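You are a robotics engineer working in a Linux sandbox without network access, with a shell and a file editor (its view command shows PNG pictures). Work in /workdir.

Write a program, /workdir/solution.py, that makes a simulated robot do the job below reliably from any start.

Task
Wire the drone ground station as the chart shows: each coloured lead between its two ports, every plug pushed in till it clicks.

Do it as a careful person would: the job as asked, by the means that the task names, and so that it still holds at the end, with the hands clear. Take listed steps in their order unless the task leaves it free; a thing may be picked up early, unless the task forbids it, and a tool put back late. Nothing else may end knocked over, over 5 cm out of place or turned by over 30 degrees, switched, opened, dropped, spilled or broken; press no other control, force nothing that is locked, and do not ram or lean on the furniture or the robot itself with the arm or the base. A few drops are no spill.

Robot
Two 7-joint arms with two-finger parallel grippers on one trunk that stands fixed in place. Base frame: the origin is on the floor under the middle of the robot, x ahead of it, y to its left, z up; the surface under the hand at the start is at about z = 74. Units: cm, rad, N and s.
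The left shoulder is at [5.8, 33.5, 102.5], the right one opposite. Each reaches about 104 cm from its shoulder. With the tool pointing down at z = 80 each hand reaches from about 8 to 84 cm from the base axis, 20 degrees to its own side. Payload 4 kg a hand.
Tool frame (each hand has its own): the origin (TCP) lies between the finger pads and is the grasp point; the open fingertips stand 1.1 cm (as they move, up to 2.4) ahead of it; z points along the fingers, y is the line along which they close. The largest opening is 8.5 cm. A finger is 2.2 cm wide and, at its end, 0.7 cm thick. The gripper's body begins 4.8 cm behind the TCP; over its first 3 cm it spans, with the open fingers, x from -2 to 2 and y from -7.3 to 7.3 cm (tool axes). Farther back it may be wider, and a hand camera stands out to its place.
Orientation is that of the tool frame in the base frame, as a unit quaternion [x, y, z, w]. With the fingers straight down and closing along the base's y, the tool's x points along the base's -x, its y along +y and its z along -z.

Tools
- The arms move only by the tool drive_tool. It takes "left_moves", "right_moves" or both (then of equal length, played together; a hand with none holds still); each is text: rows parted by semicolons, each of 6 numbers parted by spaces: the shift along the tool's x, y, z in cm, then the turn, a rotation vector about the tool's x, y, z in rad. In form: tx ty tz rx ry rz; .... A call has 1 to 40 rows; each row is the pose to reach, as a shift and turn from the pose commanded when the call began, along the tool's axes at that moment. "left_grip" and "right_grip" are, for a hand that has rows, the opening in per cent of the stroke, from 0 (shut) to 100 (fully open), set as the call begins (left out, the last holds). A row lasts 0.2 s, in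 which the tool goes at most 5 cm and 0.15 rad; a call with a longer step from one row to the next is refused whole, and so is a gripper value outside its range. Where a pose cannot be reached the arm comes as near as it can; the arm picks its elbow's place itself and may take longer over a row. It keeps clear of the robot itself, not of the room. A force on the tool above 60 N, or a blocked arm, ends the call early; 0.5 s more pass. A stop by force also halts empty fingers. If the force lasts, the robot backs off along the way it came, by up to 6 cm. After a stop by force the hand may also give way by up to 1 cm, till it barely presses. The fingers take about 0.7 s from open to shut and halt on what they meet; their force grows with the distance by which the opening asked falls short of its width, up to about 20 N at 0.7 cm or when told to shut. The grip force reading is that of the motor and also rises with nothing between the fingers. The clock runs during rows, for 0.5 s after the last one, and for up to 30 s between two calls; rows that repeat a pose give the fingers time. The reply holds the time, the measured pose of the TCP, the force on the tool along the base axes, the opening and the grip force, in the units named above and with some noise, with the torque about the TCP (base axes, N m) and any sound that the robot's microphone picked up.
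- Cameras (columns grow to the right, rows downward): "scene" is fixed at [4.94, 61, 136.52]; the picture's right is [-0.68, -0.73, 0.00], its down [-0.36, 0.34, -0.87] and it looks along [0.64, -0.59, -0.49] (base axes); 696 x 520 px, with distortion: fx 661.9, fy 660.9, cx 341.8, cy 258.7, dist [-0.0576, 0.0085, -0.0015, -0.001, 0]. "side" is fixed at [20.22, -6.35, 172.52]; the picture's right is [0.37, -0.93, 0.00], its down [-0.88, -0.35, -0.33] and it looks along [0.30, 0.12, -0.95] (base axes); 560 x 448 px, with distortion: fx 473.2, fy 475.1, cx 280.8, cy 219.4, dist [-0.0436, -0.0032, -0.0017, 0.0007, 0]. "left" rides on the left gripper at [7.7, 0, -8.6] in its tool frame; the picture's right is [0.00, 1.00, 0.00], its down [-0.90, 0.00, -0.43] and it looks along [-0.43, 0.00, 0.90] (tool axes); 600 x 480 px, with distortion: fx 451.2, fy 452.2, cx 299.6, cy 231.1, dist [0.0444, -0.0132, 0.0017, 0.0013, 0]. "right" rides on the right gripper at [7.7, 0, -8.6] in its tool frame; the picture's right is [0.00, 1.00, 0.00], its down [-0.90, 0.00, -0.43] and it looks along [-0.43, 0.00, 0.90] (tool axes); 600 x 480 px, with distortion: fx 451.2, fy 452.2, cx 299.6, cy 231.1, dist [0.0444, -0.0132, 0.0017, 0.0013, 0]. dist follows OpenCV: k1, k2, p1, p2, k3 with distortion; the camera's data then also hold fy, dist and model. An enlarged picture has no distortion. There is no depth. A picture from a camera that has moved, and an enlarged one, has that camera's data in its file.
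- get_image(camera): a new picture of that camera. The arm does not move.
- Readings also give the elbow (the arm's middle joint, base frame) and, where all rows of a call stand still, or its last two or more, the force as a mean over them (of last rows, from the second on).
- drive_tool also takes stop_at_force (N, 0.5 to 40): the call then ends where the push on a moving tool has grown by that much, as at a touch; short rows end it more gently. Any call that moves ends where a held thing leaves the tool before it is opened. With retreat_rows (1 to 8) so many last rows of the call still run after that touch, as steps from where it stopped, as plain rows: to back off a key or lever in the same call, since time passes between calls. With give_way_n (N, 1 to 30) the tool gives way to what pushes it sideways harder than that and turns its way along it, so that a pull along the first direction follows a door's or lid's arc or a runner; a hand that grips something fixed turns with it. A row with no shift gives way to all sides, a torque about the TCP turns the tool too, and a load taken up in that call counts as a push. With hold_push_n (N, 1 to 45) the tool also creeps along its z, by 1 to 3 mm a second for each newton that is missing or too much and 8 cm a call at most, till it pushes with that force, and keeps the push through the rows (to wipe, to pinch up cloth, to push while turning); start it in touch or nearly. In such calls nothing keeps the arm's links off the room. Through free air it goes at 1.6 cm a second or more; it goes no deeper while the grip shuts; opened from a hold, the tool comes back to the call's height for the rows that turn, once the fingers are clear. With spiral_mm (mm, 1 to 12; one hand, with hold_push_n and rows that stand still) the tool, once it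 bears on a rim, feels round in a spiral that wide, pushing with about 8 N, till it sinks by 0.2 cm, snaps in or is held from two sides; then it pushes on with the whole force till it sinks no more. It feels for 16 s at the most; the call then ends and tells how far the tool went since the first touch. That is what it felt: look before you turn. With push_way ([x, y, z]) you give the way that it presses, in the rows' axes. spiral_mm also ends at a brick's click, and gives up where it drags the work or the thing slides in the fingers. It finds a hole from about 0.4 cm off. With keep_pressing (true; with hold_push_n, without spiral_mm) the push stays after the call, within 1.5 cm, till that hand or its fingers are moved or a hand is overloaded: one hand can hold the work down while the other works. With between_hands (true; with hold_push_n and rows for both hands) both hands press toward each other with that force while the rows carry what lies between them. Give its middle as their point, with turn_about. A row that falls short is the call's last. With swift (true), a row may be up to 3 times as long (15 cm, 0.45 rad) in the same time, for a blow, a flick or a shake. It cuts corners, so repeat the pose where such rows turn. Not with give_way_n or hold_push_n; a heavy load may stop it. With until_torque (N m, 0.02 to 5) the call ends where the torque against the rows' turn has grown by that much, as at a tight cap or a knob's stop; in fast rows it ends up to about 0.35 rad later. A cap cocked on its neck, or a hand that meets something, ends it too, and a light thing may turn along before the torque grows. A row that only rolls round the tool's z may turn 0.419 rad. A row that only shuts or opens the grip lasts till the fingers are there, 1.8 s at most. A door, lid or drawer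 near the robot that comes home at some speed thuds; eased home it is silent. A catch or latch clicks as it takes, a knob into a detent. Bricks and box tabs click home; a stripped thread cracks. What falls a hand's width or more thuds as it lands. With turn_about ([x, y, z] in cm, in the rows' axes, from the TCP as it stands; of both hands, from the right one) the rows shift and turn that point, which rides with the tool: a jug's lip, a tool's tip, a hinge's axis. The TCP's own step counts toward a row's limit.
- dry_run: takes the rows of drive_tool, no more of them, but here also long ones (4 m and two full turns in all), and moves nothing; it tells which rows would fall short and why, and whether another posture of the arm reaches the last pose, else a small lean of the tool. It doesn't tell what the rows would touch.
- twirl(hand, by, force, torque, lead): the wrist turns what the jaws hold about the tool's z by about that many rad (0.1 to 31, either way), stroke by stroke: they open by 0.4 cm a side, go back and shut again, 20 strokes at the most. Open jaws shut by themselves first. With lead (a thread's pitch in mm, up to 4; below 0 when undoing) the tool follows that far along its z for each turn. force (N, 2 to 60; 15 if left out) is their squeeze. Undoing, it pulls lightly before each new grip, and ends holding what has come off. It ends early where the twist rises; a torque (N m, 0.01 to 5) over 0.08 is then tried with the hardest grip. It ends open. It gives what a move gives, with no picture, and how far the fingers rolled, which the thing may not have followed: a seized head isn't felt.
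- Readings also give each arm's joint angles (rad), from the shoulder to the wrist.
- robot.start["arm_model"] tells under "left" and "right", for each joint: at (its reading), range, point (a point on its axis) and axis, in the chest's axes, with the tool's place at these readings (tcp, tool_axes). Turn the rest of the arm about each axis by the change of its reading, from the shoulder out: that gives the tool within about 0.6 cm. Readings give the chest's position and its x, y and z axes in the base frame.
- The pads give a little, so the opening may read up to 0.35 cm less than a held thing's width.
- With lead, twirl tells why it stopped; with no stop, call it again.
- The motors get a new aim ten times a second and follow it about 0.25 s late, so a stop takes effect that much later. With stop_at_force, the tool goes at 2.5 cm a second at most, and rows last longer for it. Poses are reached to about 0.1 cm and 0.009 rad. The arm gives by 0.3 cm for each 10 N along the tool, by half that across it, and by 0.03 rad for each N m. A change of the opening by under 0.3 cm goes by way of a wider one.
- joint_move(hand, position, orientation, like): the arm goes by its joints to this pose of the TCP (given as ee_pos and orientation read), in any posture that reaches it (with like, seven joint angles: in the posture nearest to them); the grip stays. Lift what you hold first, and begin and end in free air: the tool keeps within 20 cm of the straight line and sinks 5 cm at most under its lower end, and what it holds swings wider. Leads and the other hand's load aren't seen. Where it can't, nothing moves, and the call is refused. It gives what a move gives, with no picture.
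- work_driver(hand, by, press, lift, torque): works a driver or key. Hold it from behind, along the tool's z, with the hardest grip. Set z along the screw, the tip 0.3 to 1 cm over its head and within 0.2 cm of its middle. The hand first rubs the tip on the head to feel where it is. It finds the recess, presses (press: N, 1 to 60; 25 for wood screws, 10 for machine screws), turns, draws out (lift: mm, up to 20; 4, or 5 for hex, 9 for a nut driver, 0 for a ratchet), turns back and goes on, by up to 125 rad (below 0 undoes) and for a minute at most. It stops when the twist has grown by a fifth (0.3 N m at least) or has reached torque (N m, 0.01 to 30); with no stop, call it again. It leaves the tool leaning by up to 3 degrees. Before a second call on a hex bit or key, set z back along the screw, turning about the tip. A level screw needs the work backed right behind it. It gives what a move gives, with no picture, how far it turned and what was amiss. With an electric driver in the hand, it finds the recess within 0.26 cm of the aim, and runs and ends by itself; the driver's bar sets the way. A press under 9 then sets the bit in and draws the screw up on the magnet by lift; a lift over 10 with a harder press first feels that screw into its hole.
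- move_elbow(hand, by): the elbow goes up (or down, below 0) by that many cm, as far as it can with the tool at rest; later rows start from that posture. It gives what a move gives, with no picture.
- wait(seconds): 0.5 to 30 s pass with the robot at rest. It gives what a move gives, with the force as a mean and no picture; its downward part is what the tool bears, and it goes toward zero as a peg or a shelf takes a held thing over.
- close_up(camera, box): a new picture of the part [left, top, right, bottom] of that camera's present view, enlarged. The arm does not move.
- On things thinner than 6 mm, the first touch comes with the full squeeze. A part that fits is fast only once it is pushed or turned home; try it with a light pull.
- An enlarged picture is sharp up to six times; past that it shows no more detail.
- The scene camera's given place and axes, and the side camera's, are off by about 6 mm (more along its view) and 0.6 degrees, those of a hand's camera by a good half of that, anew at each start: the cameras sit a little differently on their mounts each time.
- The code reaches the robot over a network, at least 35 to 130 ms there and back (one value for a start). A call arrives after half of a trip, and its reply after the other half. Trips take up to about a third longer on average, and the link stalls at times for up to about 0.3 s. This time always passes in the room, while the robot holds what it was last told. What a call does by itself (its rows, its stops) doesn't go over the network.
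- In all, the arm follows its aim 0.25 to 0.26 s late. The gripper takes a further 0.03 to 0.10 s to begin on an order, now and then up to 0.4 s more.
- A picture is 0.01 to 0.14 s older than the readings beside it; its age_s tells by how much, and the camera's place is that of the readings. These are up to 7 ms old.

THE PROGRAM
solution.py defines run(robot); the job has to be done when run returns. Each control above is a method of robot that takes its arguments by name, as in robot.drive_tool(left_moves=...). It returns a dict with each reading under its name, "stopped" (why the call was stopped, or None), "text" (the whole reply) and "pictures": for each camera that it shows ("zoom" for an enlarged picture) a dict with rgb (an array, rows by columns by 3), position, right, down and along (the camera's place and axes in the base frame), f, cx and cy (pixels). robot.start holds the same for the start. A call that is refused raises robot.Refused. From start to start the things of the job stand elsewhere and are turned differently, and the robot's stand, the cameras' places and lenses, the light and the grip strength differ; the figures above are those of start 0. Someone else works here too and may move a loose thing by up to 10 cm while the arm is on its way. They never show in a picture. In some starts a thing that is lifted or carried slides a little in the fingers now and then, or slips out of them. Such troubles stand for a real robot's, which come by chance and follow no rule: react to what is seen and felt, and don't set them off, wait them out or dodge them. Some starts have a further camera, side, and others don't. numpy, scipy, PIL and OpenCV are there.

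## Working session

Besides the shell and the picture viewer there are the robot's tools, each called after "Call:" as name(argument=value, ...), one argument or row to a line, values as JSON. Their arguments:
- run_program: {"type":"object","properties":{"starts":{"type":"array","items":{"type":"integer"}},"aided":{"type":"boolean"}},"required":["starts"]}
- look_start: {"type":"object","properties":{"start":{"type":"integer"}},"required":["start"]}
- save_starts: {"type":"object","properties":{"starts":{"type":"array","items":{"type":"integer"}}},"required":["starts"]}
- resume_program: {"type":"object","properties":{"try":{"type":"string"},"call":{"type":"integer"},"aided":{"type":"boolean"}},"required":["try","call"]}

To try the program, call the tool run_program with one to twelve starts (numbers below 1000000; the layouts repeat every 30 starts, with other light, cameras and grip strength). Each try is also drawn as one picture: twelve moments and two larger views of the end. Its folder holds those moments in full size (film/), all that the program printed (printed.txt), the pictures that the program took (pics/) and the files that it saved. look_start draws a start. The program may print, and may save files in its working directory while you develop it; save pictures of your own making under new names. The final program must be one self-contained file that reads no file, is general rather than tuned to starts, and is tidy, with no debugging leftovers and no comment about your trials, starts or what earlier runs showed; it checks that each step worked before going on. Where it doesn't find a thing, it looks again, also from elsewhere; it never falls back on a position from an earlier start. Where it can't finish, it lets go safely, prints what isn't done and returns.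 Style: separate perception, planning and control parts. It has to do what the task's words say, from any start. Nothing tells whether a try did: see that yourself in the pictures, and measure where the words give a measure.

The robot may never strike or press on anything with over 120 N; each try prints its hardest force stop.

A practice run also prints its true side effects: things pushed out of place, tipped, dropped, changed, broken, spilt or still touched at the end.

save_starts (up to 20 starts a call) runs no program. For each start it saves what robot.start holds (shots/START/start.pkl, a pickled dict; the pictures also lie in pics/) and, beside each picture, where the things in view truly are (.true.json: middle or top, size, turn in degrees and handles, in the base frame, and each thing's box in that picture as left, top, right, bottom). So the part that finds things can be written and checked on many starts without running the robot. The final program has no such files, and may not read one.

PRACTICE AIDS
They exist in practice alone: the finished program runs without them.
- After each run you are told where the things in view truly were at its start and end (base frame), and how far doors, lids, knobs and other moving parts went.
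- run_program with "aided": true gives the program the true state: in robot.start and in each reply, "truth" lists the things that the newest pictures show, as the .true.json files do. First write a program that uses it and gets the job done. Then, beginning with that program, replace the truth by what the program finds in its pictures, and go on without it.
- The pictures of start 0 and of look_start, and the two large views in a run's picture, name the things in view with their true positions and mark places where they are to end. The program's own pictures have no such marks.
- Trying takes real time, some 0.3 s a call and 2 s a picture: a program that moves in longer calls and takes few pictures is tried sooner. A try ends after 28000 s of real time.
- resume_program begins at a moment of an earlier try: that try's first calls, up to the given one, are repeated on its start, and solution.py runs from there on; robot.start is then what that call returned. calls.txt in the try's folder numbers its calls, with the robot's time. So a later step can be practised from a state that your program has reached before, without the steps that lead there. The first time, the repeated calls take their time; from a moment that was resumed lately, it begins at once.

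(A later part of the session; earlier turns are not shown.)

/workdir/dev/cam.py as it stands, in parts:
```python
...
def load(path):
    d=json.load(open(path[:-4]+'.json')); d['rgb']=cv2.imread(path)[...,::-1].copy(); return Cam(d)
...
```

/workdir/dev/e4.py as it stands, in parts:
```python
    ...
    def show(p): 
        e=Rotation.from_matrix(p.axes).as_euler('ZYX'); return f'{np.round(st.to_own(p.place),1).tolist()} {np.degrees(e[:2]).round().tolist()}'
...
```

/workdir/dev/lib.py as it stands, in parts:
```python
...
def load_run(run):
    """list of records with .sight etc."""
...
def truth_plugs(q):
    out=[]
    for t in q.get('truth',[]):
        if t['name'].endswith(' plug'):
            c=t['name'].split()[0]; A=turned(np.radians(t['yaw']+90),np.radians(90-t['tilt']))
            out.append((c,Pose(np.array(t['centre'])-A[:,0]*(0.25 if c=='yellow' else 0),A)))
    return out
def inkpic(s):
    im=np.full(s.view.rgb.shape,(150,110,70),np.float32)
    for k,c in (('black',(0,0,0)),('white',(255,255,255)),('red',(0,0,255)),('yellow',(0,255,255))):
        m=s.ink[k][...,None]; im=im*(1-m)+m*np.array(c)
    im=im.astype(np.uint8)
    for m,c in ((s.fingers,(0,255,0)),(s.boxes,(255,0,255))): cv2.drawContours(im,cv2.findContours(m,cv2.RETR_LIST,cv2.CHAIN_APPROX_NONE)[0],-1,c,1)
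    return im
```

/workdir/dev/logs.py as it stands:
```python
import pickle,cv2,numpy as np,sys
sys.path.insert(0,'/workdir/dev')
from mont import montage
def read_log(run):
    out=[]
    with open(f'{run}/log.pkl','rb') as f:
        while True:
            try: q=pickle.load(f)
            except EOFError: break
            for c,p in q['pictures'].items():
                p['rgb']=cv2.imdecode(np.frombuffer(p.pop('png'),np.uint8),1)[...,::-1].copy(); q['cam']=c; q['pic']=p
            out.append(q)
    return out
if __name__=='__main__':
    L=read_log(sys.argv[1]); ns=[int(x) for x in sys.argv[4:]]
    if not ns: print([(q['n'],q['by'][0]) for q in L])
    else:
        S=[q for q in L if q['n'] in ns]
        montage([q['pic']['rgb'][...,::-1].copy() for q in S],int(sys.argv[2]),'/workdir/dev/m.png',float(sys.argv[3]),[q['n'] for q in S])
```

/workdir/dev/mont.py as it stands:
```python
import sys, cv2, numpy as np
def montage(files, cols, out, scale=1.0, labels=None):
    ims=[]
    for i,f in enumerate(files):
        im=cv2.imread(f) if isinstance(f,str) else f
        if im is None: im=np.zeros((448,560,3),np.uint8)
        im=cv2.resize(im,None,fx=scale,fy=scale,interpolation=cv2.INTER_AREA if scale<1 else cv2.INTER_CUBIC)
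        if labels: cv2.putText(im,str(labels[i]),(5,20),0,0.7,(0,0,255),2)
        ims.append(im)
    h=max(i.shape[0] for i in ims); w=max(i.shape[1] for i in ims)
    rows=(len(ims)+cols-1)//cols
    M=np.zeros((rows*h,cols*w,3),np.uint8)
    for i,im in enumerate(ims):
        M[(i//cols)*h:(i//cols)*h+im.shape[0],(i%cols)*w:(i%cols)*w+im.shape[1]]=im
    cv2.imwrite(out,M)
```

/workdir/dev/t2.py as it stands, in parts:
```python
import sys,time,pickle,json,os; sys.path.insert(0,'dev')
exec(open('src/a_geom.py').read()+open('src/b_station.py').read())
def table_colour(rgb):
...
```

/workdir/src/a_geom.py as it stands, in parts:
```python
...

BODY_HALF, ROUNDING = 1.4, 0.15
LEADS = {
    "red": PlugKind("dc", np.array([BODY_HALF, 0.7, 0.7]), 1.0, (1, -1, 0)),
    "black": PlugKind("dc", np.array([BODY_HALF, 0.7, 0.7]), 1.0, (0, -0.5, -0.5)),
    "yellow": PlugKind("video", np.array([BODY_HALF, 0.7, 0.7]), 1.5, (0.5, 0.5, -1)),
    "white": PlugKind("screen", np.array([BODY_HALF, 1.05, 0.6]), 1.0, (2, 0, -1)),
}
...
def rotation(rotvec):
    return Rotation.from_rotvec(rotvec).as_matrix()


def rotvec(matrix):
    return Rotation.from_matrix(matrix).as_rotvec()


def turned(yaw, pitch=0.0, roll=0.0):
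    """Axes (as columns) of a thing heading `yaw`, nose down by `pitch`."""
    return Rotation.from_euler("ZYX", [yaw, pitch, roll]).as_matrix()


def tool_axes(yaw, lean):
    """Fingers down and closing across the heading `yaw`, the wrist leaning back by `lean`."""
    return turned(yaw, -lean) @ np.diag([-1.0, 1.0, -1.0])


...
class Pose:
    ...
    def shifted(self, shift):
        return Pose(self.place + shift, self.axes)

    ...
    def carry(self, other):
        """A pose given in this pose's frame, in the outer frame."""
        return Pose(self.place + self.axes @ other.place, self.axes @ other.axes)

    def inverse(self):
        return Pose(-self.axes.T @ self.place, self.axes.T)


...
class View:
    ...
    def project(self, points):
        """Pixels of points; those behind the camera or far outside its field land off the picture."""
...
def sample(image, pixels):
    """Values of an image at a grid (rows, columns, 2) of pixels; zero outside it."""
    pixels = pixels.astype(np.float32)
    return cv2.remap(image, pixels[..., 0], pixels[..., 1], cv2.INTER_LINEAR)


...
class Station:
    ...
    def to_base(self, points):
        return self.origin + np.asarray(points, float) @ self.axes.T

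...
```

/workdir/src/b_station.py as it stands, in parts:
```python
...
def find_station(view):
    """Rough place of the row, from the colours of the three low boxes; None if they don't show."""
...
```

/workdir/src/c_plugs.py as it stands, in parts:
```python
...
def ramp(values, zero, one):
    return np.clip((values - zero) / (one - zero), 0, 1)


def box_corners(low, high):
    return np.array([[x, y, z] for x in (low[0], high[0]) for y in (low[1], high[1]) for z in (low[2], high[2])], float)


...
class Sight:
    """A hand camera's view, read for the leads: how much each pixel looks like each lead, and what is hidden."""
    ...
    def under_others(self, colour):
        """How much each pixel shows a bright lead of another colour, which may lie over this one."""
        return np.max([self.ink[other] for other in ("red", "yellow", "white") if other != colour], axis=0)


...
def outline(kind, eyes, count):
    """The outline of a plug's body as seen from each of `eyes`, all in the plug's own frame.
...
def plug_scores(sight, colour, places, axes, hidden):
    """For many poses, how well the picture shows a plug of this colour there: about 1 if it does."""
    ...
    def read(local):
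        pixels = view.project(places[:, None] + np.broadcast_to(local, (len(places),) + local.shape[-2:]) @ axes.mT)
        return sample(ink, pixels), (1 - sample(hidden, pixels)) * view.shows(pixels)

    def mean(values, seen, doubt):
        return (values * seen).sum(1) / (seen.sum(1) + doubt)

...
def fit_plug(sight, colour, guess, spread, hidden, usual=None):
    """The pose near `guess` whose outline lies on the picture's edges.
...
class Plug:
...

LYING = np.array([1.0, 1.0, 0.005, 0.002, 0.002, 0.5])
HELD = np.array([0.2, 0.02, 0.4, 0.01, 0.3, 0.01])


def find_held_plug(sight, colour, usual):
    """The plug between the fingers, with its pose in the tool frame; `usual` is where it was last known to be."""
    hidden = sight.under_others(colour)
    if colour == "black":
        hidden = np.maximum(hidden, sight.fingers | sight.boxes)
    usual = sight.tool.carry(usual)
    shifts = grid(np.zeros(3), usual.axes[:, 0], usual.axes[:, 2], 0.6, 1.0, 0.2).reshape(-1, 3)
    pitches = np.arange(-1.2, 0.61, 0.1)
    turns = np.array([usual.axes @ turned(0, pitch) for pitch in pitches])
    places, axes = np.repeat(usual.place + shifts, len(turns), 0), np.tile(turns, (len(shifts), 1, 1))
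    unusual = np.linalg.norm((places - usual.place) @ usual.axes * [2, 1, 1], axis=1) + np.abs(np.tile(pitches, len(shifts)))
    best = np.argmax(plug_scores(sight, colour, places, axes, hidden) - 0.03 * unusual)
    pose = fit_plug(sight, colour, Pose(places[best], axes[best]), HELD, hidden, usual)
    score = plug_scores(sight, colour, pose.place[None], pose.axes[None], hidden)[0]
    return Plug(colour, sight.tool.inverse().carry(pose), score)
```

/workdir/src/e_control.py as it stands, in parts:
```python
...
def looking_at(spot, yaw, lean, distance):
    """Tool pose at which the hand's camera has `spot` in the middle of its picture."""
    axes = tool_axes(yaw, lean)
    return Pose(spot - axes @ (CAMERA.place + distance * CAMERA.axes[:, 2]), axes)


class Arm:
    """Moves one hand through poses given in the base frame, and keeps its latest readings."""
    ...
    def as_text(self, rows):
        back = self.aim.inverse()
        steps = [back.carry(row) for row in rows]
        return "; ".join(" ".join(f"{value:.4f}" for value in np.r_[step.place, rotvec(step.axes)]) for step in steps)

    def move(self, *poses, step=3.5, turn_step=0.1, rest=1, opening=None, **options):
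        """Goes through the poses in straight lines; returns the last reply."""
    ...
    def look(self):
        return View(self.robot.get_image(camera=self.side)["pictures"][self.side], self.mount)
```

View /workdir/dev/m.png

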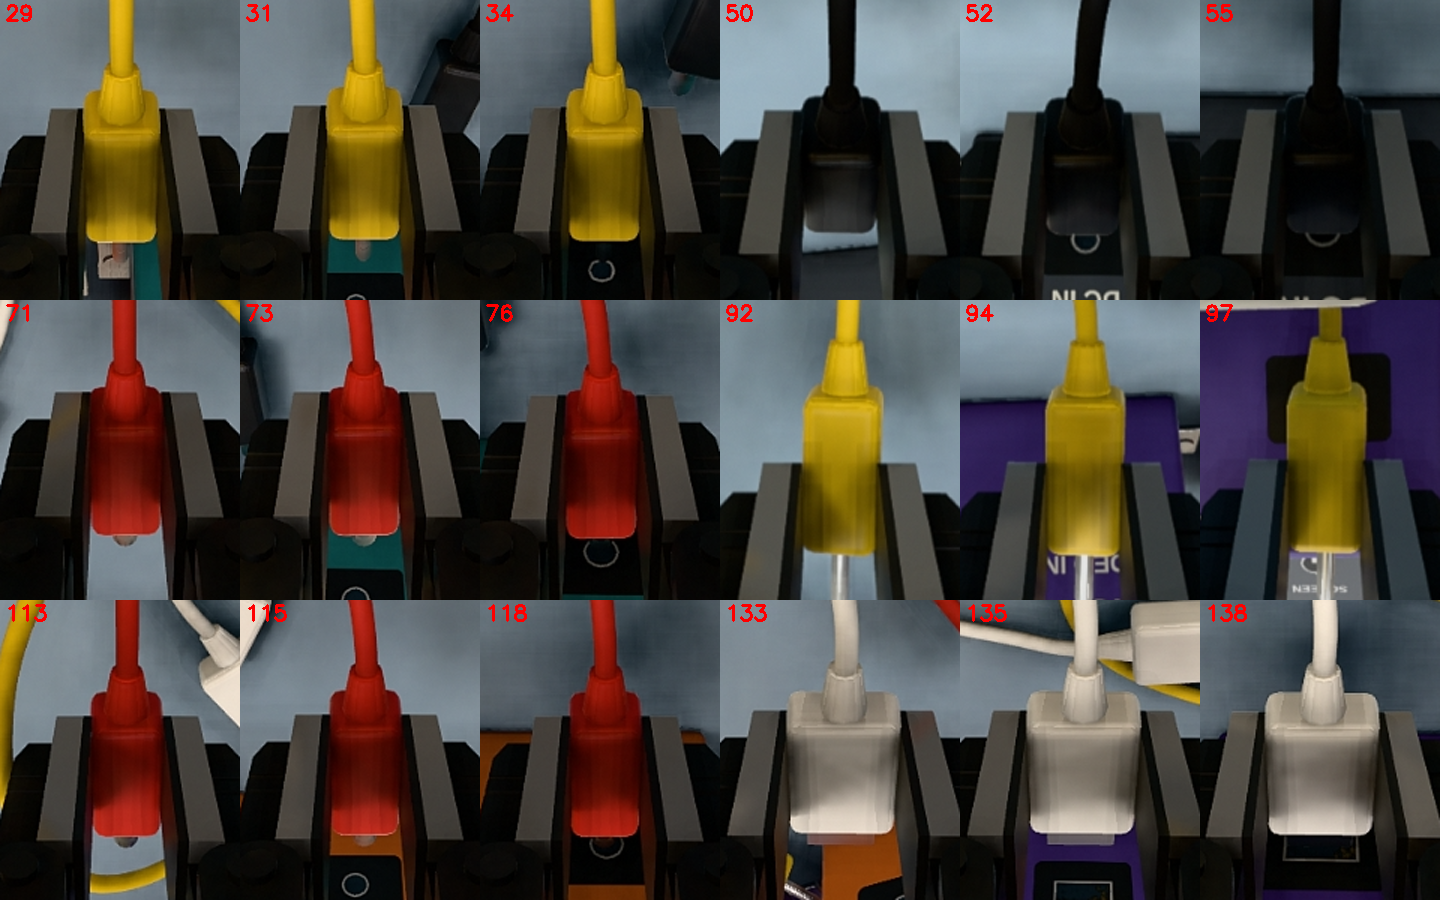

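```bash
cd /workdir; cat > dev/t5.py <<'EOF'
exec(open('dev/lib.py').read())
st,L=load_run('007')
ims=[];lab=[]
for n in (29,31,34,50,52,55,71,73,76,92,94,97,113,115,118,133,135,138):
    q=L[n]; s=Sight(q['view'],st,q['w']); T=truth_plugs(q)
    c,tp=min(T,key=lambda x:np.linalg.norm(x[1].place-s.tool.place))
    hidden=s.under_others(c)
    if c=='black': hidden=np.maximum(hidden,s.fingers|s.boxes)
    f=fit_plug(s,c,tp,np.array([0.4,0.1,0.6,0.01,0.5,0.01]),hidden)
    d=tp.inverse().carry(f)
    print(n,c,d.place.round(2),np.degrees(rotvec(d.axes)).round(1), plug_scores(s,c,f.place[None],f.axes[None],hidden).round(2))
    if n in (29,50,71,92,115,135):
        for src in (q['view'].rgb[...,::-1].copy(),inkpic(s)):
            px=q['view'].project(tp.place).astype(int); o=px-[50,85]
            im=cv2.resize(src[o[1]:o[1]+150,o[0]:o[0]+100],None,fx=2.6,fy=2.6,interpolation=cv2.INTER_CUBIC)
            P,N,W=(x[0] for x in outline(LEADS[c],((q['view'].position-f.place)@f.axes)[None],10))
            for p in q['view'].project(f.place+P[W>0]@f.axes.T): cv2.circle(im,tuple(((p-o+0.5)*2.6).astype(int)),1,(0,255,0),-1)
            ims.append(im); lab.append(n)
montage(ims,6,'dev/m.png',1.0,lab)
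EOF
python3 dev/t5.py
```

```text
29 yellow [-0.52  0.01  0.65] [ -0.1 -79.3   1.4] [0.84]
31 yellow [-0.53  0.06  0.59] [ -0.2 -80.1   1.4] [0.84]
34 yellow [-0.57  0.06  0.34] [  0.1 -98.5   0.6] [0.91]
50 black [-0.    0.02  0.14] [-0.1  5.3  0.3] [0.41]
52 black [ 0.06  0.06 -0.01] [ 0. -4. -0.] [0.13]
55 black [0. 0. 0.] [0. 0. 0.] [0.13]
71 red [-0.69  0.11  0.89] [-1.6 70.2 -0.4] [0.46]
73 red [-0.6   0.1   0.72] [-0.3 17.5 -0.2] [0.79]
76 red [-0.6   0.01  0.73] [-0.3 15.3  0.4] [0.85]
92 yellow [-0.13  0.02  0.43] [  1.  -48.7  -2.1] [0.92]
94 yellow [-0.13  0.1   0.52] [  0.7 -43.2  -1.5] [0.92]
97 yellow [-0.21  0.15  0.5 ] [  0.  -45.2  -0.1] [0.91]
113 red [-0.44  0.09  0.12] [ 0.6 79.8 -0.3] [0.64]
115 red [ 0.28  0.   -0.29] [ 0.9 59.5  0.2] [0.61]
118 red [-0.64  0.09  1.15] [ 0.6 64.6  0.1] [0.45]
133 white [ 0.16  0.02 -0.22] [ 0.2 -4.8 -0.5] [0.44]
135 white [ 0.16  0.01 -0.19] [-0.1 -4.2 -0.2] [0.58]
138 white [ 0.13 -0.01 -0.16] [ 0.  -4.5 -0.1] [0.57]
```

View /workdir/dev/m.png

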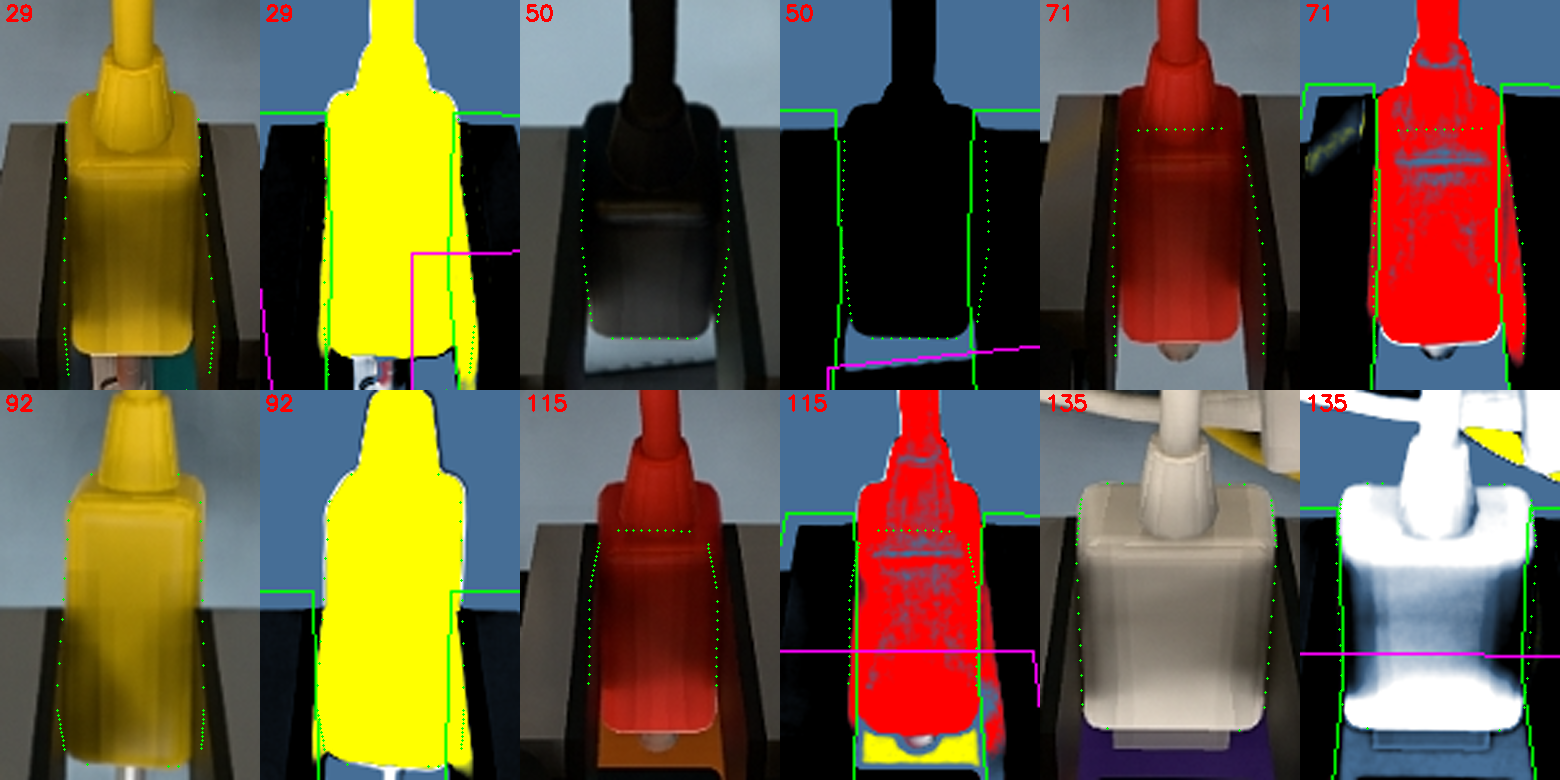

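```bash
cd /workdir; python3 - <<'EOF'
s=open('src/c_plugs.py').read()
i=s.index('HELD = np.array')
s=s[:i]+'''

def find_held_plug(sight, colour, usual):
    """The plug between the fingers, with its pose in the tool frame; `usual` is where it was last known to be.

    The pads leave it free only to slide and to pitch, which the camera sees as three steps along its
    picture's middle: the end of the boot, and the rear and the front of the body.
    """
    kind, tool = LEADS[colour], sight.tool
    eye = (sight.view.position - tool.place) @ tool.axes * [1, 0, 1]

    def bearing(points):
        return np.arctan2(eye[0] - points[..., 0], points[..., 2] - eye[2])

    def pose_at(values):
        return usual.carry(Pose(np.array([values[0], 0, values[1]]), turned(0, values[2])))

    def steps_of(pose):
        corners = pose.place + box_corners(ROUNDING - kind.half, kind.half - ROUNDING) * [1, 0, 1] @ pose.axes.T
        rim = ROUNDING / np.linalg.norm(corners - eye, axis=1)
        boot = pose.place + np.array([[-BOOT_END, 0, z] for z in (-0.15, 0.15)]) @ pose.axes.T
        return np.array([bearing(boot).min(), (bearing(corners) - rim).min(), (bearing(corners) + rim).max()])

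    def step_along(strip, distance, sign):
        """The bearing at which the plug ends, along a strip on either side of its middle."""
        angles = bearing(usual.place) + sign * np.arange(-0.03, 0.36, 0.001)
        line = eye + distance * np.c_[-np.sin(angles), 0 * angles, np.cos(angles)]
        across = np.r_[np.linspace(*strip, 4), -np.linspace(*strip, 4)]
        pixels = sight.view.project(tool.place + (line[:, None] + across[:, None] * [0, 1, 0]) @ tool.axes.T)
        rough = np.argmax(np.cumsum(sample(sight.ink[colour], pixels).mean(axis=1) - 0.45))
        drop = -ndimage.gaussian_filter1d(sample(sight.tone[colour], pixels).mean(axis=1), 2.0, order=1)
        near = slice(max(rough - 8, 0), rough + 9)
        heft = np.maximum(drop[near] - 0.6 * drop[near].max(), 0) + 1e-9
        return heft @ angles[near] / heft.sum()

    reach = np.linalg.norm(usual.place - eye)
    seen = np.array([step_along((0.25, 0.3), reach - 1.5, -1),
                     step_along((0.44, kind.half[1] - 0.13), reach - 0.4, -1),
                     step_along((0.0, kind.half[1] - 0.25), reach + 0.4, 1)])

    def residuals(values):
        return np.r_[(steps_of(pose_at(values)) - seen) * reach / [0.06, 0.03, 0.03], values / [0.15, 0.5, 0.3]]

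    fit = least_squares(residuals, np.zeros(3), loss="soft_l1", f_scale=2.0)
    DBG.append((seen - steps_of(usual)) * reach)
    return Plug(colour, pose_at(fit.x), 1 / (1 + (fit.fun[:3] ** 2).sum() / 9))
'''
open('src/c_plugs.py','w').write(s)
s=open('src/a_geom.py').read()
s=s.replace('BODY_HALF, ROUNDING = 1.4, 0.15','BODY_HALF, BOOT_END, ROUNDING = 1.4, 2.4, 0.15')
open('src/a_geom.py','w').write(s)
EOF
cat > dev/t5.py <<'EOF'
exec(open('dev/lib.py').read())
DBG=[]
st,L=load_run('007')
for n in (29,31,34,50,52,55,71,73,76,92,94,97,113,115,118,133,135,138):
    q=L[n]; s=Sight(q['view'],st,q['w']); T=truth_plugs(q)
    c,tp=min(T,key=lambda x:np.linalg.norm(x[1].place-s.tool.place))
    tt=s.tool.inverse().carry(tp); tt=Pose(tt.place*[1,0,1],rotation([0,np.arctan2(tt.axes[2,0],-tt.axes[0,0]),0])@np.diag([-1.,1,-1]))
    find_held_plug(s,c,tt); b=DBG[-1]
    lean=0.45 if n in(50,52,55) else 0.2
    A=tool_axes(0,lean); usual=Pose(np.array([0,0,2.38])+A.T@[0.15,0,LEADS[c].half[2]-0.12-1.1*np.sin(lean)],A.T)
    f=find_held_plug(s,c,usual); d=tt.inverse().carry(f.pose); u=usual.inverse().carry(f.pose); ut=usual.inverse().carry(tt)
    print(n,c,'bias',b.round(2),f'{f.score:.2f}','err',d.place[::2].round(2),np.degrees(rotvec(d.axes))[1].round(),'slip',u.place[::2].round(2),np.degrees(rotvec(u.axes))[1].round(),'true',ut.place[::2].round(2),np.degrees(rotvec(ut.axes))[1].round())
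EOF
python3 dev/t5.py
```

```text
29 yellow bias [0.08 0.01 0.03] 0.87 err [ 0.09 -0.05] -0.0 slip [-0.07 -0.02] -1.0 true [-0.16  0.03] -0.0
31 yellow bias [ 0.02 -0.04 -0.02] 0.88 err [ 0.07 -0.1 ] -0.0 slip [-0.06 -0.02] -1.0 true [-0.13  0.07] -0.0
34 yellow bias [ 0.02 -0.03  0.  ] 0.90 err [ 0.06 -0.07] -1.0 slip [-0.06 -0.03] -1.0 true [-0.12  0.04] -0.0
50 black bias [0.01 0.03 2.75] 0.02 err [-3.48  3.12] -28.0 slip [-3.39  3.14] -28.0 true [0.1  0.03] -0.0
52 black bias [-2.86  0.07  2.76] 0.02 err [-4.55  3.19] -56.0 slip [-4.5   3.21] -57.0 true [0.05 0.03] -0.0
55 black bias [-3.04 -0.07  2.63] 0.02 err [-4.6   3.12] -56.0 slip [-4.53  3.16] -56.0 true [0.08 0.04] -0.0
71 red bias [-0.05 -0.09 -0.05] 0.99 err [-0.32  0.21] 3.0 slip [0.  0.2] 2.0 true [ 0.33 -0.01] -0.0
73 red bias [-0.02 -0.09 -0.05] 0.99 err [-0.37  0.27] 4.0 slip [0.   0.21] 2.0 true [ 0.38 -0.05] -1.0
76 red bias [ 0.03 -0.03 -0.  ] 0.99 err [-0.29  0.26] 3.0 slip [0.   0.21] 2.0 true [ 0.3  -0.05] -1.0
92 yellow bias [-2.16 -0.32  0.09] 0.04 err [-0.26  0.67] -4.0 slip [-0.99 -0.53] -28.0 true [-0.49 -1.04] -24.0
94 yellow bias [0.06 0.   0.1 ] 0.86 err [-0.01  0.23] 5.0 slip [-0.59 -0.83] -18.0 true [-0.49 -1.04] -23.0
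97 yellow bias [-0.6  -0.06  0.05] 0.17 err [-0.23  0.49] -5.0 slip [-0.86 -0.63] -28.0 true [-0.46 -0.99] -22.0
113 red bias [ 0.02 -0.04 -0.01] 1.00 err [-0.29  0.27] 4.0 slip [-0.03 -0.29] 3.0 true [ 0.26 -0.56] -0.0
115 red bias [ 0.01 -0.05 -0.02] 0.99 err [-0.3   0.25] 3.0 slip [-0.04 -0.29] 3.0 true [ 0.26 -0.54] -0.0
118 red bias [ 0.01 -0.04 -0.01] 0.99 err [-0.28  0.25] 3.0 slip [-0.04 -0.29] 3.0 true [ 0.24 -0.54] -0.0
133 white bias [ 2.3   1.71 -1.56] 0.00 err [0.38 0.24] 43.0 slip [0.33 0.23] 44.0 true [-0.06 -0.01] 1.0
135 white bias [-0.45 -0.03 -0.01] 0.36 err [ 0.21 -0.31] -12.0 slip [ 0.1  -0.29] -12.0 true [-0.11  0.02] 1.0
138 white bias [ 0.07 -0.04 -1.61] 0.05 err [ 0.12 -1.31] 43.0 slip [ 0.02 -1.33] 43.0 true [-0.09 -0.02] 0.0
```

```bash
cd /workdir; cat > dev/t6.py <<'EOF'
exec(open('dev/lib.py').read())
st,L=load_run('007')
ims=[];lab=[]
for n in (29,50,71,92,97,115,133,135,138):
    q=L[n]; s=Sight(q['view'],st,q['w']); T=truth_plugs(q)
    c,tp=min(T,key=lambda x:np.linalg.norm(x[1].place-s.tool.place))
    px=q['view'].project(tp.place).astype(int); o=np.array([305,px[1]])-[45,90]
    sm=cv2.GaussianBlur(q['view'].rgb.astype(np.float32),(0,0),0.6)
    t=s.tone[c]; 
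    lg=np.log(sm+4); warm=lg[...,0]-lg[...,2]; warm-=np.median(warm[20:100])
    for src in (np.clip((t+1.0)*80,0,255) if c!='white' else np.clip(t*100,0,255),np.clip(warm*(300 if c in('white','black') else 80)+60,0,255)):
        im=cv2.resize(src[o[1]:o[1]+160,o[0]:o[0]+90].astype(np.uint8),None,fx=1.9,fy=1.9,interpolation=cv2.INTER_CUBIC)
        ims.append(cv2.applyColorMap(im,cv2.COLORMAP_TURBO)); lab.append(n)
montage(ims,6,'dev/m.png',1.0,lab)
EOF
python3 dev/t6.py
```

```text
(no output)
```

View /workdir/dev/m.png

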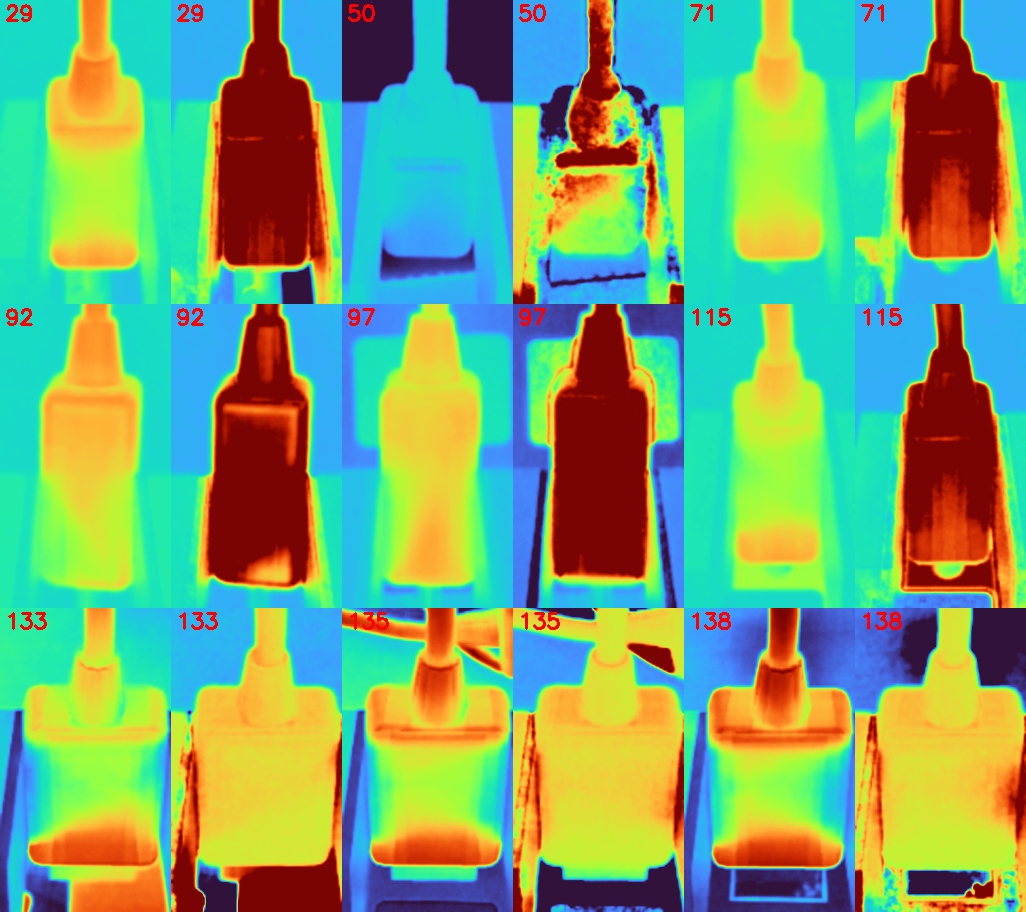

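```bash
cd /workdir; python3 - <<'EOF'
s=open('src/c_plugs.py').read()
i=s.index('def find_held_plug')
s=s[:i]+'''def find_held_plug(sight, colour, usual):
    """The plug between the fingers, with its pose in the tool frame; `usual` is where it was last known to be.

    The pads leave it free only to slide and to pitch, which the camera sees as three steps along its
    picture's middle: the end of the boot, and the rear and the front of the body. Places in that
    plane are complex numbers here, along the plug plus i times upward.
    """
    half, frame = LEADS[colour].half, sight.tool.carry(usual)
    eye = (sight.view.position - frame.place) @ frame.axes @ [1, 0, 1j]
    core = (box_corners(ROUNDING - half, half - ROUNDING) @ [1, 0, 1j])[[0, 1, 4, 5]]
    offsets = np.arange(-4.5, 3.5, 0.02)

    def steps_at(along, up, pitch):
        """How far from the usual middle, across the line of sight, the three steps show."""
        def across(points):
            placed = (along + 1j * up)[..., None] + points * np.exp(-1j * pitch)[..., None]
            return abs(eye) * np.angle(1 - placed / eye)
        body, boot = across(core), across(np.array([-0.15j, 0.15j]) - BOOT_END)
        return np.array([boot.min(axis=-1), body.min(axis=-1) - ROUNDING, body.max(axis=-1) + ROUNDING])

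    def evidence(inner, outer, farther, sign):
        """How sharply the plug's colour ends at each offset, in a strip on both sides of its middle."""
        line = eye * (1 - (1 + farther / abs(eye)) * np.exp(1j * offsets / abs(eye)))
        sides = np.outer([-1, 1], np.linspace(inner, outer, 4)).ravel()
        points = np.stack(np.broadcast_arrays(line.real[:, None], sides, line.imag[:, None]), -1)
        tone = sample(sight.tone[colour], sight.view.project(frame.place + points @ frame.axes.T)).mean(axis=1)
        return np.maximum(-sign * ndimage.gaussian_filter1d(tone, 2.5, order=1) * 8, 0)

    drops = [evidence(0.25, 0.3, -1.5, -1), evidence(0.44, half[1] - 0.13, -0.4, -1), evidence(0.0, half[1] - 0.25, 0.4, 1)]
    trials = np.array(np.meshgrid(np.arange(-0.8, 0.81, 0.1), np.arange(-1.4, 1.0, 0.04), np.arange(-1.1, 0.6, 0.04))).reshape(3, -1)
    clear = np.array([np.interp(step, offsets, drop / (drop + 0.2)) for step, drop in zip(steps_at(*trials), drops)])
    best = np.argmax([0.6, 1.0, 1.0] @ clear - 0.12 * np.linalg.norm(trials.T / SLIDING, axis=1))
    hefts = [np.maximum(drop - 0.5 * np.interp(step, offsets, drop), 0) * (np.abs(offsets - step) < 0.12) + 1e-9
             for step, drop in zip(steps_at(*trials[:, best]), drops)]
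    seen = np.array([heft @ offsets / heft.sum() for heft in hefts])
    trust = ramp(clear[:, best], 0.1, 0.4) / [0.05, 0.03, 0.03]
    along, up, pitch = least_squares(
        lambda values: np.r_[trust * (steps_at(*values) - seen), values / SLIDING], trials[:, best]).x
    DBG.append(np.r_[seen - steps_at(*np.zeros(3)), clear[:, best]])
    return Plug(colour, usual.carry(Pose(np.array([along, 0, up]), turned(0, pitch))), clear[1:, best].min())
'''
s=s.replace("LYING = np.array([1.0, 1.0, 0.005, 0.002, 0.002, 0.5])\n","LYING = np.array([1.0, 1.0, 0.005, 0.002, 0.002, 0.5])\nSLIDING = np.array([0.2, 0.5, 0.3])\n")
open('src/c_plugs.py','w').write(s)
EOF
python3 dev/t5.py
```

```text
29 yellow bias [0.08 0.   0.02 0.78 0.81 0.85] 0.80 err [ 0.06 -0.02] 0.0 slip [-0.1  0. ] 0.0 true [-0.16  0.03] -0.0
31 yellow bias [ 0.03 -0.04 -0.03  0.78  0.81  0.86] 0.80 err [ 0.04 -0.07] 0.0 slip [-0.1  0. ] -0.0 true [-0.13  0.07] -0.0
34 yellow bias [ 0.03 -0.03 -0.01  0.8   0.81  0.87] 0.81 err [ 0.02 -0.04] -0.0 slip [-0.1  0. ] -0.0 true [-0.12  0.04] -0.0
50 black bias [0.19 0.03 0.02 0.73 0.77 0.71] 0.72 err [-0.18  0.13] 3.0 slip [-0.08  0.16] 3.0 true [0.1  0.03] -0.0
52 black bias [ 0.23  0.06 -0.34  0.65  0.79  0.2 ] 0.21 err [ 0.   -0.14] 9.0 slip [ 0.06 -0.11] 9.0 true [0.05 0.03] -0.0
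55 black bias [ 0.1  -0.07 -0.35  0.6   0.71  0.24] 0.24 err [-0.06 -0.2 ] 8.0 slip [ 0.03 -0.16] 8.0 true [0.08 0.04] -0.0
71 red bias [-0.05 -0.1  -0.05  0.72  0.73  0.84] 0.76 err [-0.33  0.21] 3.0 slip [0.   0.19] 2.0 true [ 0.33 -0.01] -0.0
73 red bias [-0.04 -0.09 -0.05  0.69  0.75  0.86] 0.76 err [-0.38  0.27] 4.0 slip [-0.01  0.21] 3.0 true [ 0.38 -0.05] -1.0
76 red bias [ 0.03 -0.04 -0.01  0.75  0.78  0.84] 0.79 err [-0.29  0.25] 3.0 slip [0.  0.2] 2.0 true [ 0.3  -0.05] -1.0
92 yellow bias [0.11 0.25 0.1  0.15 0.68 0.76] 0.56 err [0.22 0.17] 30.0 slip [-0.35 -0.79] 6.0 true [-0.49 -1.04] -24.0
94 yellow bias [0.08 0.26 0.11 0.48 0.62 0.81] 0.65 err [ 0.17 -0.04] -16.0 slip [-0.32 -1.01] -39.0 true [-0.49 -1.04] -23.0
97 yellow bias [0.1  0.22 0.05 0.47 0.57 0.85] 0.59 err [ 0.32 -0.39] 10.0 slip [-0.02 -1.23] -12.0 true [-0.46 -0.99] -22.0
113 red bias [ 0.03 -0.04 -0.01  0.7   0.75  0.84] 0.76 err [-0.32  0.29] 4.0 slip [-0.05 -0.28] 4.0 true [ 0.26 -0.56] -0.0
115 red bias [ 0.02 -0.05 -0.02  0.71  0.75  0.79] 0.77 err [-0.32  0.27] 4.0 slip [-0.07 -0.27] 4.0 true [ 0.26 -0.54] -0.0
118 red bias [ 0.01 -0.05 -0.02  0.74  0.78  0.86] 0.80 err [-0.3   0.27] 4.0 slip [-0.06 -0.27] 3.0 true [ 0.24 -0.54] -0.0
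133 white bias [ 0.05 -0.07 -0.03  0.53  0.6   0.82] 0.63 err [-0.04 -0.01] 1.0 slip [-0.1  -0.02] 2.0 true [-0.06 -0.01] 1.0
135 white bias [ 0.08 -0.04 -0.02  0.69  0.71  0.89] 0.67 err [ 0.01 -0.02] 1.0 slip [-0.1  -0.01] 2.0 true [-0.11  0.02] 1.0
138 white bias [ 0.05 -0.04 -0.    0.79  0.87  0.91] 0.83 err [-0.01 -0.01] 1.0 slip [-0.1  -0.02] 1.0 true [-0.09 -0.02] 0.0
```

```bash
cd /workdir; grep -h -i -A3 "dry" runs/*/trace.txt runs/*/printed.txt | cut -c1-400 | head -20; python3 - <<'EOF'
import pickle,numpy as np
s=pickle.load(open('shots/0/start.pkl','rb'))
print(s.keys())
for side in ('left','right'):
    m=s['arm_model'][side]
    print(type(m), m.keys() if isinstance(m,dict) else len(m))
    print(m)
EOF
python3 -c "import mujoco" ; cat shots/0/pics/000_scene.true.json | python3 -c "
import json,sys
for t in json.load(sys.stdin): print({k:v for k,v in t.items() if k in ('name','centre','top','size','yaw')})" | grep -v port | head -40
```

```text
dict_keys(['stopped', 'text', 'clock', 'left_ee_pos', 'left_orientation', 'left_force', 'left_wrist_torque', 'left_width', 'left_finger_force', 'left_joint angles', 'left_elbow', 'right_ee_pos', 'right_orientation', 'right_force', 'right_wrist_torque', 'right_width', 'right_finger_force', 'right_joint angles', 'right_elbow', 'chest position', 'chest axes', 'pictures', 'arm_model'])
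<class 'dict'> dict_keys(['at', 'range', 'point', 'axis', 'slides', 'tcp', 'tool_axes'])
{'at': [-0.28292, 0.40055, -0.69115, 1.53153, 0.26075, 1.30359, 2.70317], 'range': [[-3.05433, 3.05433], [-2.19911, 2.19911], [-3.05433, 3.05433], [0.03491, 2.53073], [-3.05433, 3.05433], [-2.04204, 2.04204], [-3.05433, 3.05433]], 'point': [[6.0, 33.0, -12.84], [5.85, 33.52, 0.0], [13.55, 36.42, 19.37], [21.21, 38.13, 38.9], [39.19, 29.03, 33.56], [48.43, 24.67, 30.76], [48.42, 24.66, 14.01]], 'axis': [[0.0, 0.0, -1.0], [-0.2792, 0.9602, 0.0], [0.3745, 0.1089, 0.9208], [0.3485, 0.9038, -0.2486], [0.8733, -0.4094, -0.2641], [0.4244, 0.9055, 0.0], [0.0, 0.0, -1.0]], 'slides': [False, False, False, False, False, False, False], 'tcp': [48.42, 24.66, -0.19], 'tool_axes': [[-1.0, -0.0001, 0.0], [-0.0001, 1.0, 0.0], [0.0, 0.0, -1.0]]}
<class 'dict'> dict_keys(['at', 'range', 'point', 'axis', 'slides', 'tcp', 'tool_axes'])
{'at': [-0.1295, 0.55449, -0.82205, 1.3083, 0.39933, 1.44496, 2.47715], 'range': [[-3.05433, 3.05433], [-2.19911, 2.19911], [-3.05433, 3.05433], [0.03491, 2.53073], [-3.05433, 3.05433], [-2.04204, 2.04204], [-3.05433, 3.05433]], 'point': [[6.0, -33.0, -12.84], [5.93, -33.53, 0.0], [16.83, -35.6, 17.89], [27.48, -36.55, 36.02], [43.42, -23.31, 33.65], [51.68, -16.82, 32.32], [51.67, -16.81, 15.57]], 'axis': [[0.0, 0.0, 1.0], [0.1292, 0.9916, 0.0], [-0.5221, 0.068, -0.8502], [-0.5296, 0.7555, 0.3857], [-0.7811, -0.6117, 0.1255], [-0.6166, 0.7873, -0.0001], [-0.0001, 0.0, 1.0]], 'slides': [False, False, False, False, False, False, False], 'tcp': [51.68, -16.81, 1.37], 'tool_axes': [[-1.0, 0.0001, -0.0001], [0.0001, 1.0, 0.0], [0.0001, 0.0, -1.0]]}Traceback (most recent call last):
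  File "<string>", line 3, in <module>
    for t in json.load(sys.stdin): print({k:v for k,v in t.items() if k in ('name','centre','top','size','yaw')})
                                                         ^^^^^^^
AttributeError: 'str' object has no attribute 'items'
```

View /workdir/start0/pics/000_scene.png

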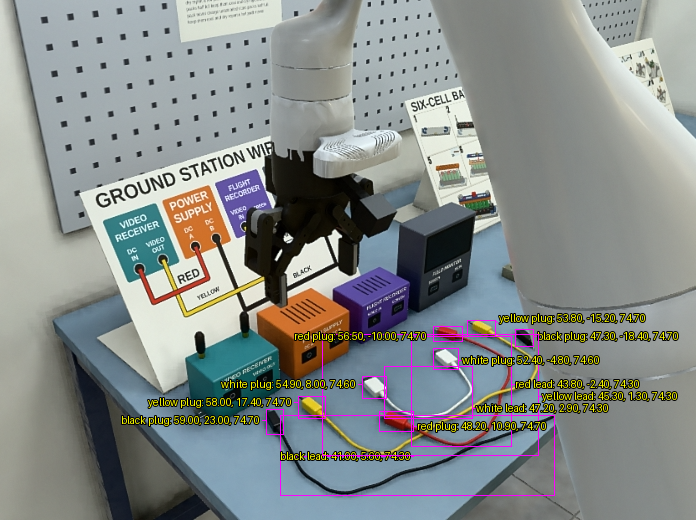

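```bash
cd /workdir; cat > dev/e6.py <<'EOF'
def run(robot):
    arms={s:Arm(robot,s) for s in ('left','right')}
    L,R=arms['left'],arms['right']
    def park(a): a.move(Pose(np.array([36,a.sign*48,108.]),tool_axes(0,0)),step=5,turn_step=0.14,rest=0)
    park(R)
    L.move(Pose(np.array([38,4,112.]),tool_axes(0,0)),rest=2)
    st=find_station(L.look())
    L.move(looking_at(st.to_base([18,2,12]),st.yaw,1.2,42),step=5,turn_step=0.14); L.look(); print(L.pose.place,L.joints)
    L.move(looking_at(st.to_base([18,2,12]),st.yaw,0.9,42),step=5,turn_step=0.14); L.look(); print(L.pose.place,L.joints)
    f=open('dry.txt','w')
    for a in (L,R):
        a.move(looking_at(st.to_base([-9,a.sign*2-1,0]),st.yaw,-0.25,46),step=5,turn_step=0.14); print(a.pose.place,a.joints)
        for x in (32,45,60):
          for y in (25,0,-25):
            line=''
            for lean in (0,0.2,0.45):
              for yaw in range(-150,151,30):
                g=Pose(np.array([x,y,76.6]),tool_axes(np.radians(yaw),lean))
                r=robot.dry_run(**{a.side+'_moves':a.as_text([g.shifted([0,0,8]),g])})
                print(a.side,x,y,lean,yaw,{k:v for k,v in r.items() if k!='pictures'},file=f,flush=True)
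                line+='.' if 'short' in r['text'] else 'X'
              line+=' '
            print(a.side[0],x,y,line)
        park(a)
EOF
cat src/a_geom.py src/b_station.py src/c_plugs.py src/e_control.py dev/e6.py > solution.py
```

```text
(no output)
```

Call:
run_program(
  starts=[0],
)

```text
start 0: the program ran to its end; ended at 95 s after 605 calls; force stops 0; side effects: none; picture: runs/009_start0/film.png
truly, at the start (base frame, cm): black lead middle [41.0, 5.6, 74.3]; black plug middle [59.0, 23.0, 74.7], turned -106.0 degrees; black plug middle [47.3, -18.4, 74.7], turned -106.0 degrees; yellow lead middle [45.3, 1.3, 74.3]; yellow plug middle [58.0, 17.4, 74.7], turned -91.0 degrees; yellow plug middle [53.8, -15.2, 74.7], turned -89.0 degrees; red lead middle [43.8, -2.4, 74.3]; red plug middle [48.2, 10.9, 74.7], turned -74.0 degrees; red plug middle [56.5, -10.0, 74.7], turned -71.0 degrees; white lead middle [47.2, 2.9, 74.3]; white plug middle [54.9, 8.0, 74.6], turned -101.0 degrees; white plug middle [52.4, -4.8, 74.6], turned -101.0 degrees; battery cell middle [49.8, -34.4, 78.0], turned -90.0 degrees; battery cell middle [55.0, -34.4, 78.0], turned -90.0 degrees; battery cell middle [60.2, -34.4, 78.0], turned -90.0 degrees; battery cell middle [49.8, -39.6, 78.0], turned -90.0 degrees
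truly, at the end (base frame, cm): black lead middle [41.0, 5.6, 74.3]; black plug middle [59.0, 23.0, 74.7], turned -106.0 degrees; black plug middle [47.3, -18.4, 74.7], turned -106.0 degrees; yellow lead middle [45.3, 1.3, 74.3]; yellow plug middle [58.0, 17.4, 74.7], turned -91.0 degrees; yellow plug middle [53.8, -15.2, 74.7], turned -89.0 degrees; red lead middle [43.8, -2.4, 74.3]; red plug middle [48.2, 10.9, 74.7], turned -74.0 degrees; red plug middle [56.5, -10.0, 74.7], turned -71.0 degrees; white lead middle [47.2, 2.9, 74.3]; white plug middle [54.9, 8.0, 74.6], turned -101.0 degrees; white plug middle [52.4, -4.8, 74.6], turned -101.0 degrees; contact board middle [40.9, -56.0, 76.3], turned -90.0 degrees; battery cell middle [49.8, -39.6, 78.0], turned -90.0 degrees; cell spacer middle [47.1, -56.0, 76.0], turned -90.0 degrees; pack parts board middle [44.0, -56.0, 74.7], turned -90.0 degrees
[50.92  5.51 86.89] [ 0.798  0.916 -0.326  2.272  2.107  1.433  0.122]
[52.64  5.47 96.13] [ 0.648  0.443 -0.312  2.087  1.658  0.784  0.862]
[ 51.41   4.6  108.91] [ 0.335  0.822 -0.574  0.581  0.255  1.998  2.443]
l 32 25 ..XXXXXXXXX ..XX..XXXXX .......XXXX 
l 32 0 ..XXXXXXXXX ..XXXXXXXXX ..XXXXXXXXX 
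l 32 -25 ..XXXXXXXXX ..XXXXXXXXX ..XXXXXX... 
l 45 25 ...XXXXXXXX ...XXXXXXXX ...XXXXXXXX 
l 45 0 ..XXXXXXXXX ..XXXXXXXXX ...XXXXXXXX 
l 45 -25 ...XXXXXXXX ...XXXXX... ...XXXX.... 
l 60 25 ....XXXXXXX ....XXXXXXX ....XXXXXXX 
l 60 0 ...XXXXXXXX ...XXXXXXXX ...XXXXXX.. 
l 60 -25 ........... ........... ...XXX..... 
[ 51.43   0.42 109.05] [ 0.489  0.88  -0.372  0.407  0.133  2.047  2.442]
r 32 25 XXXXXXXXX.. XXXXXXXXX.. ...XXXXXX.. 
r 32 0 XXXXXXXXX.. XXXXXXXXX.. XXXXXXXXX.. 
r 32 -25 XXXXXXXXX.. XXXXX..XX.. XXXX....... 
r 45 25 XXXXXXXX... ...XXXXX... ....XXXX... 
r 45 0 XXXXXXXXX.. XXXXXXXXX.. XXXXXXXX... 
r 45 -25 XXXXXXXX... XXXXXXXX... XXXXXXXX... 
r 60 25 ........... ........... .....XXX... 
r 60 0 XXXXXXXX... .XXXXXXX... ..XXXXXX... 
r 60 -25 XXXXXXX.... XXXXXXX.... XXXXXXX....
```

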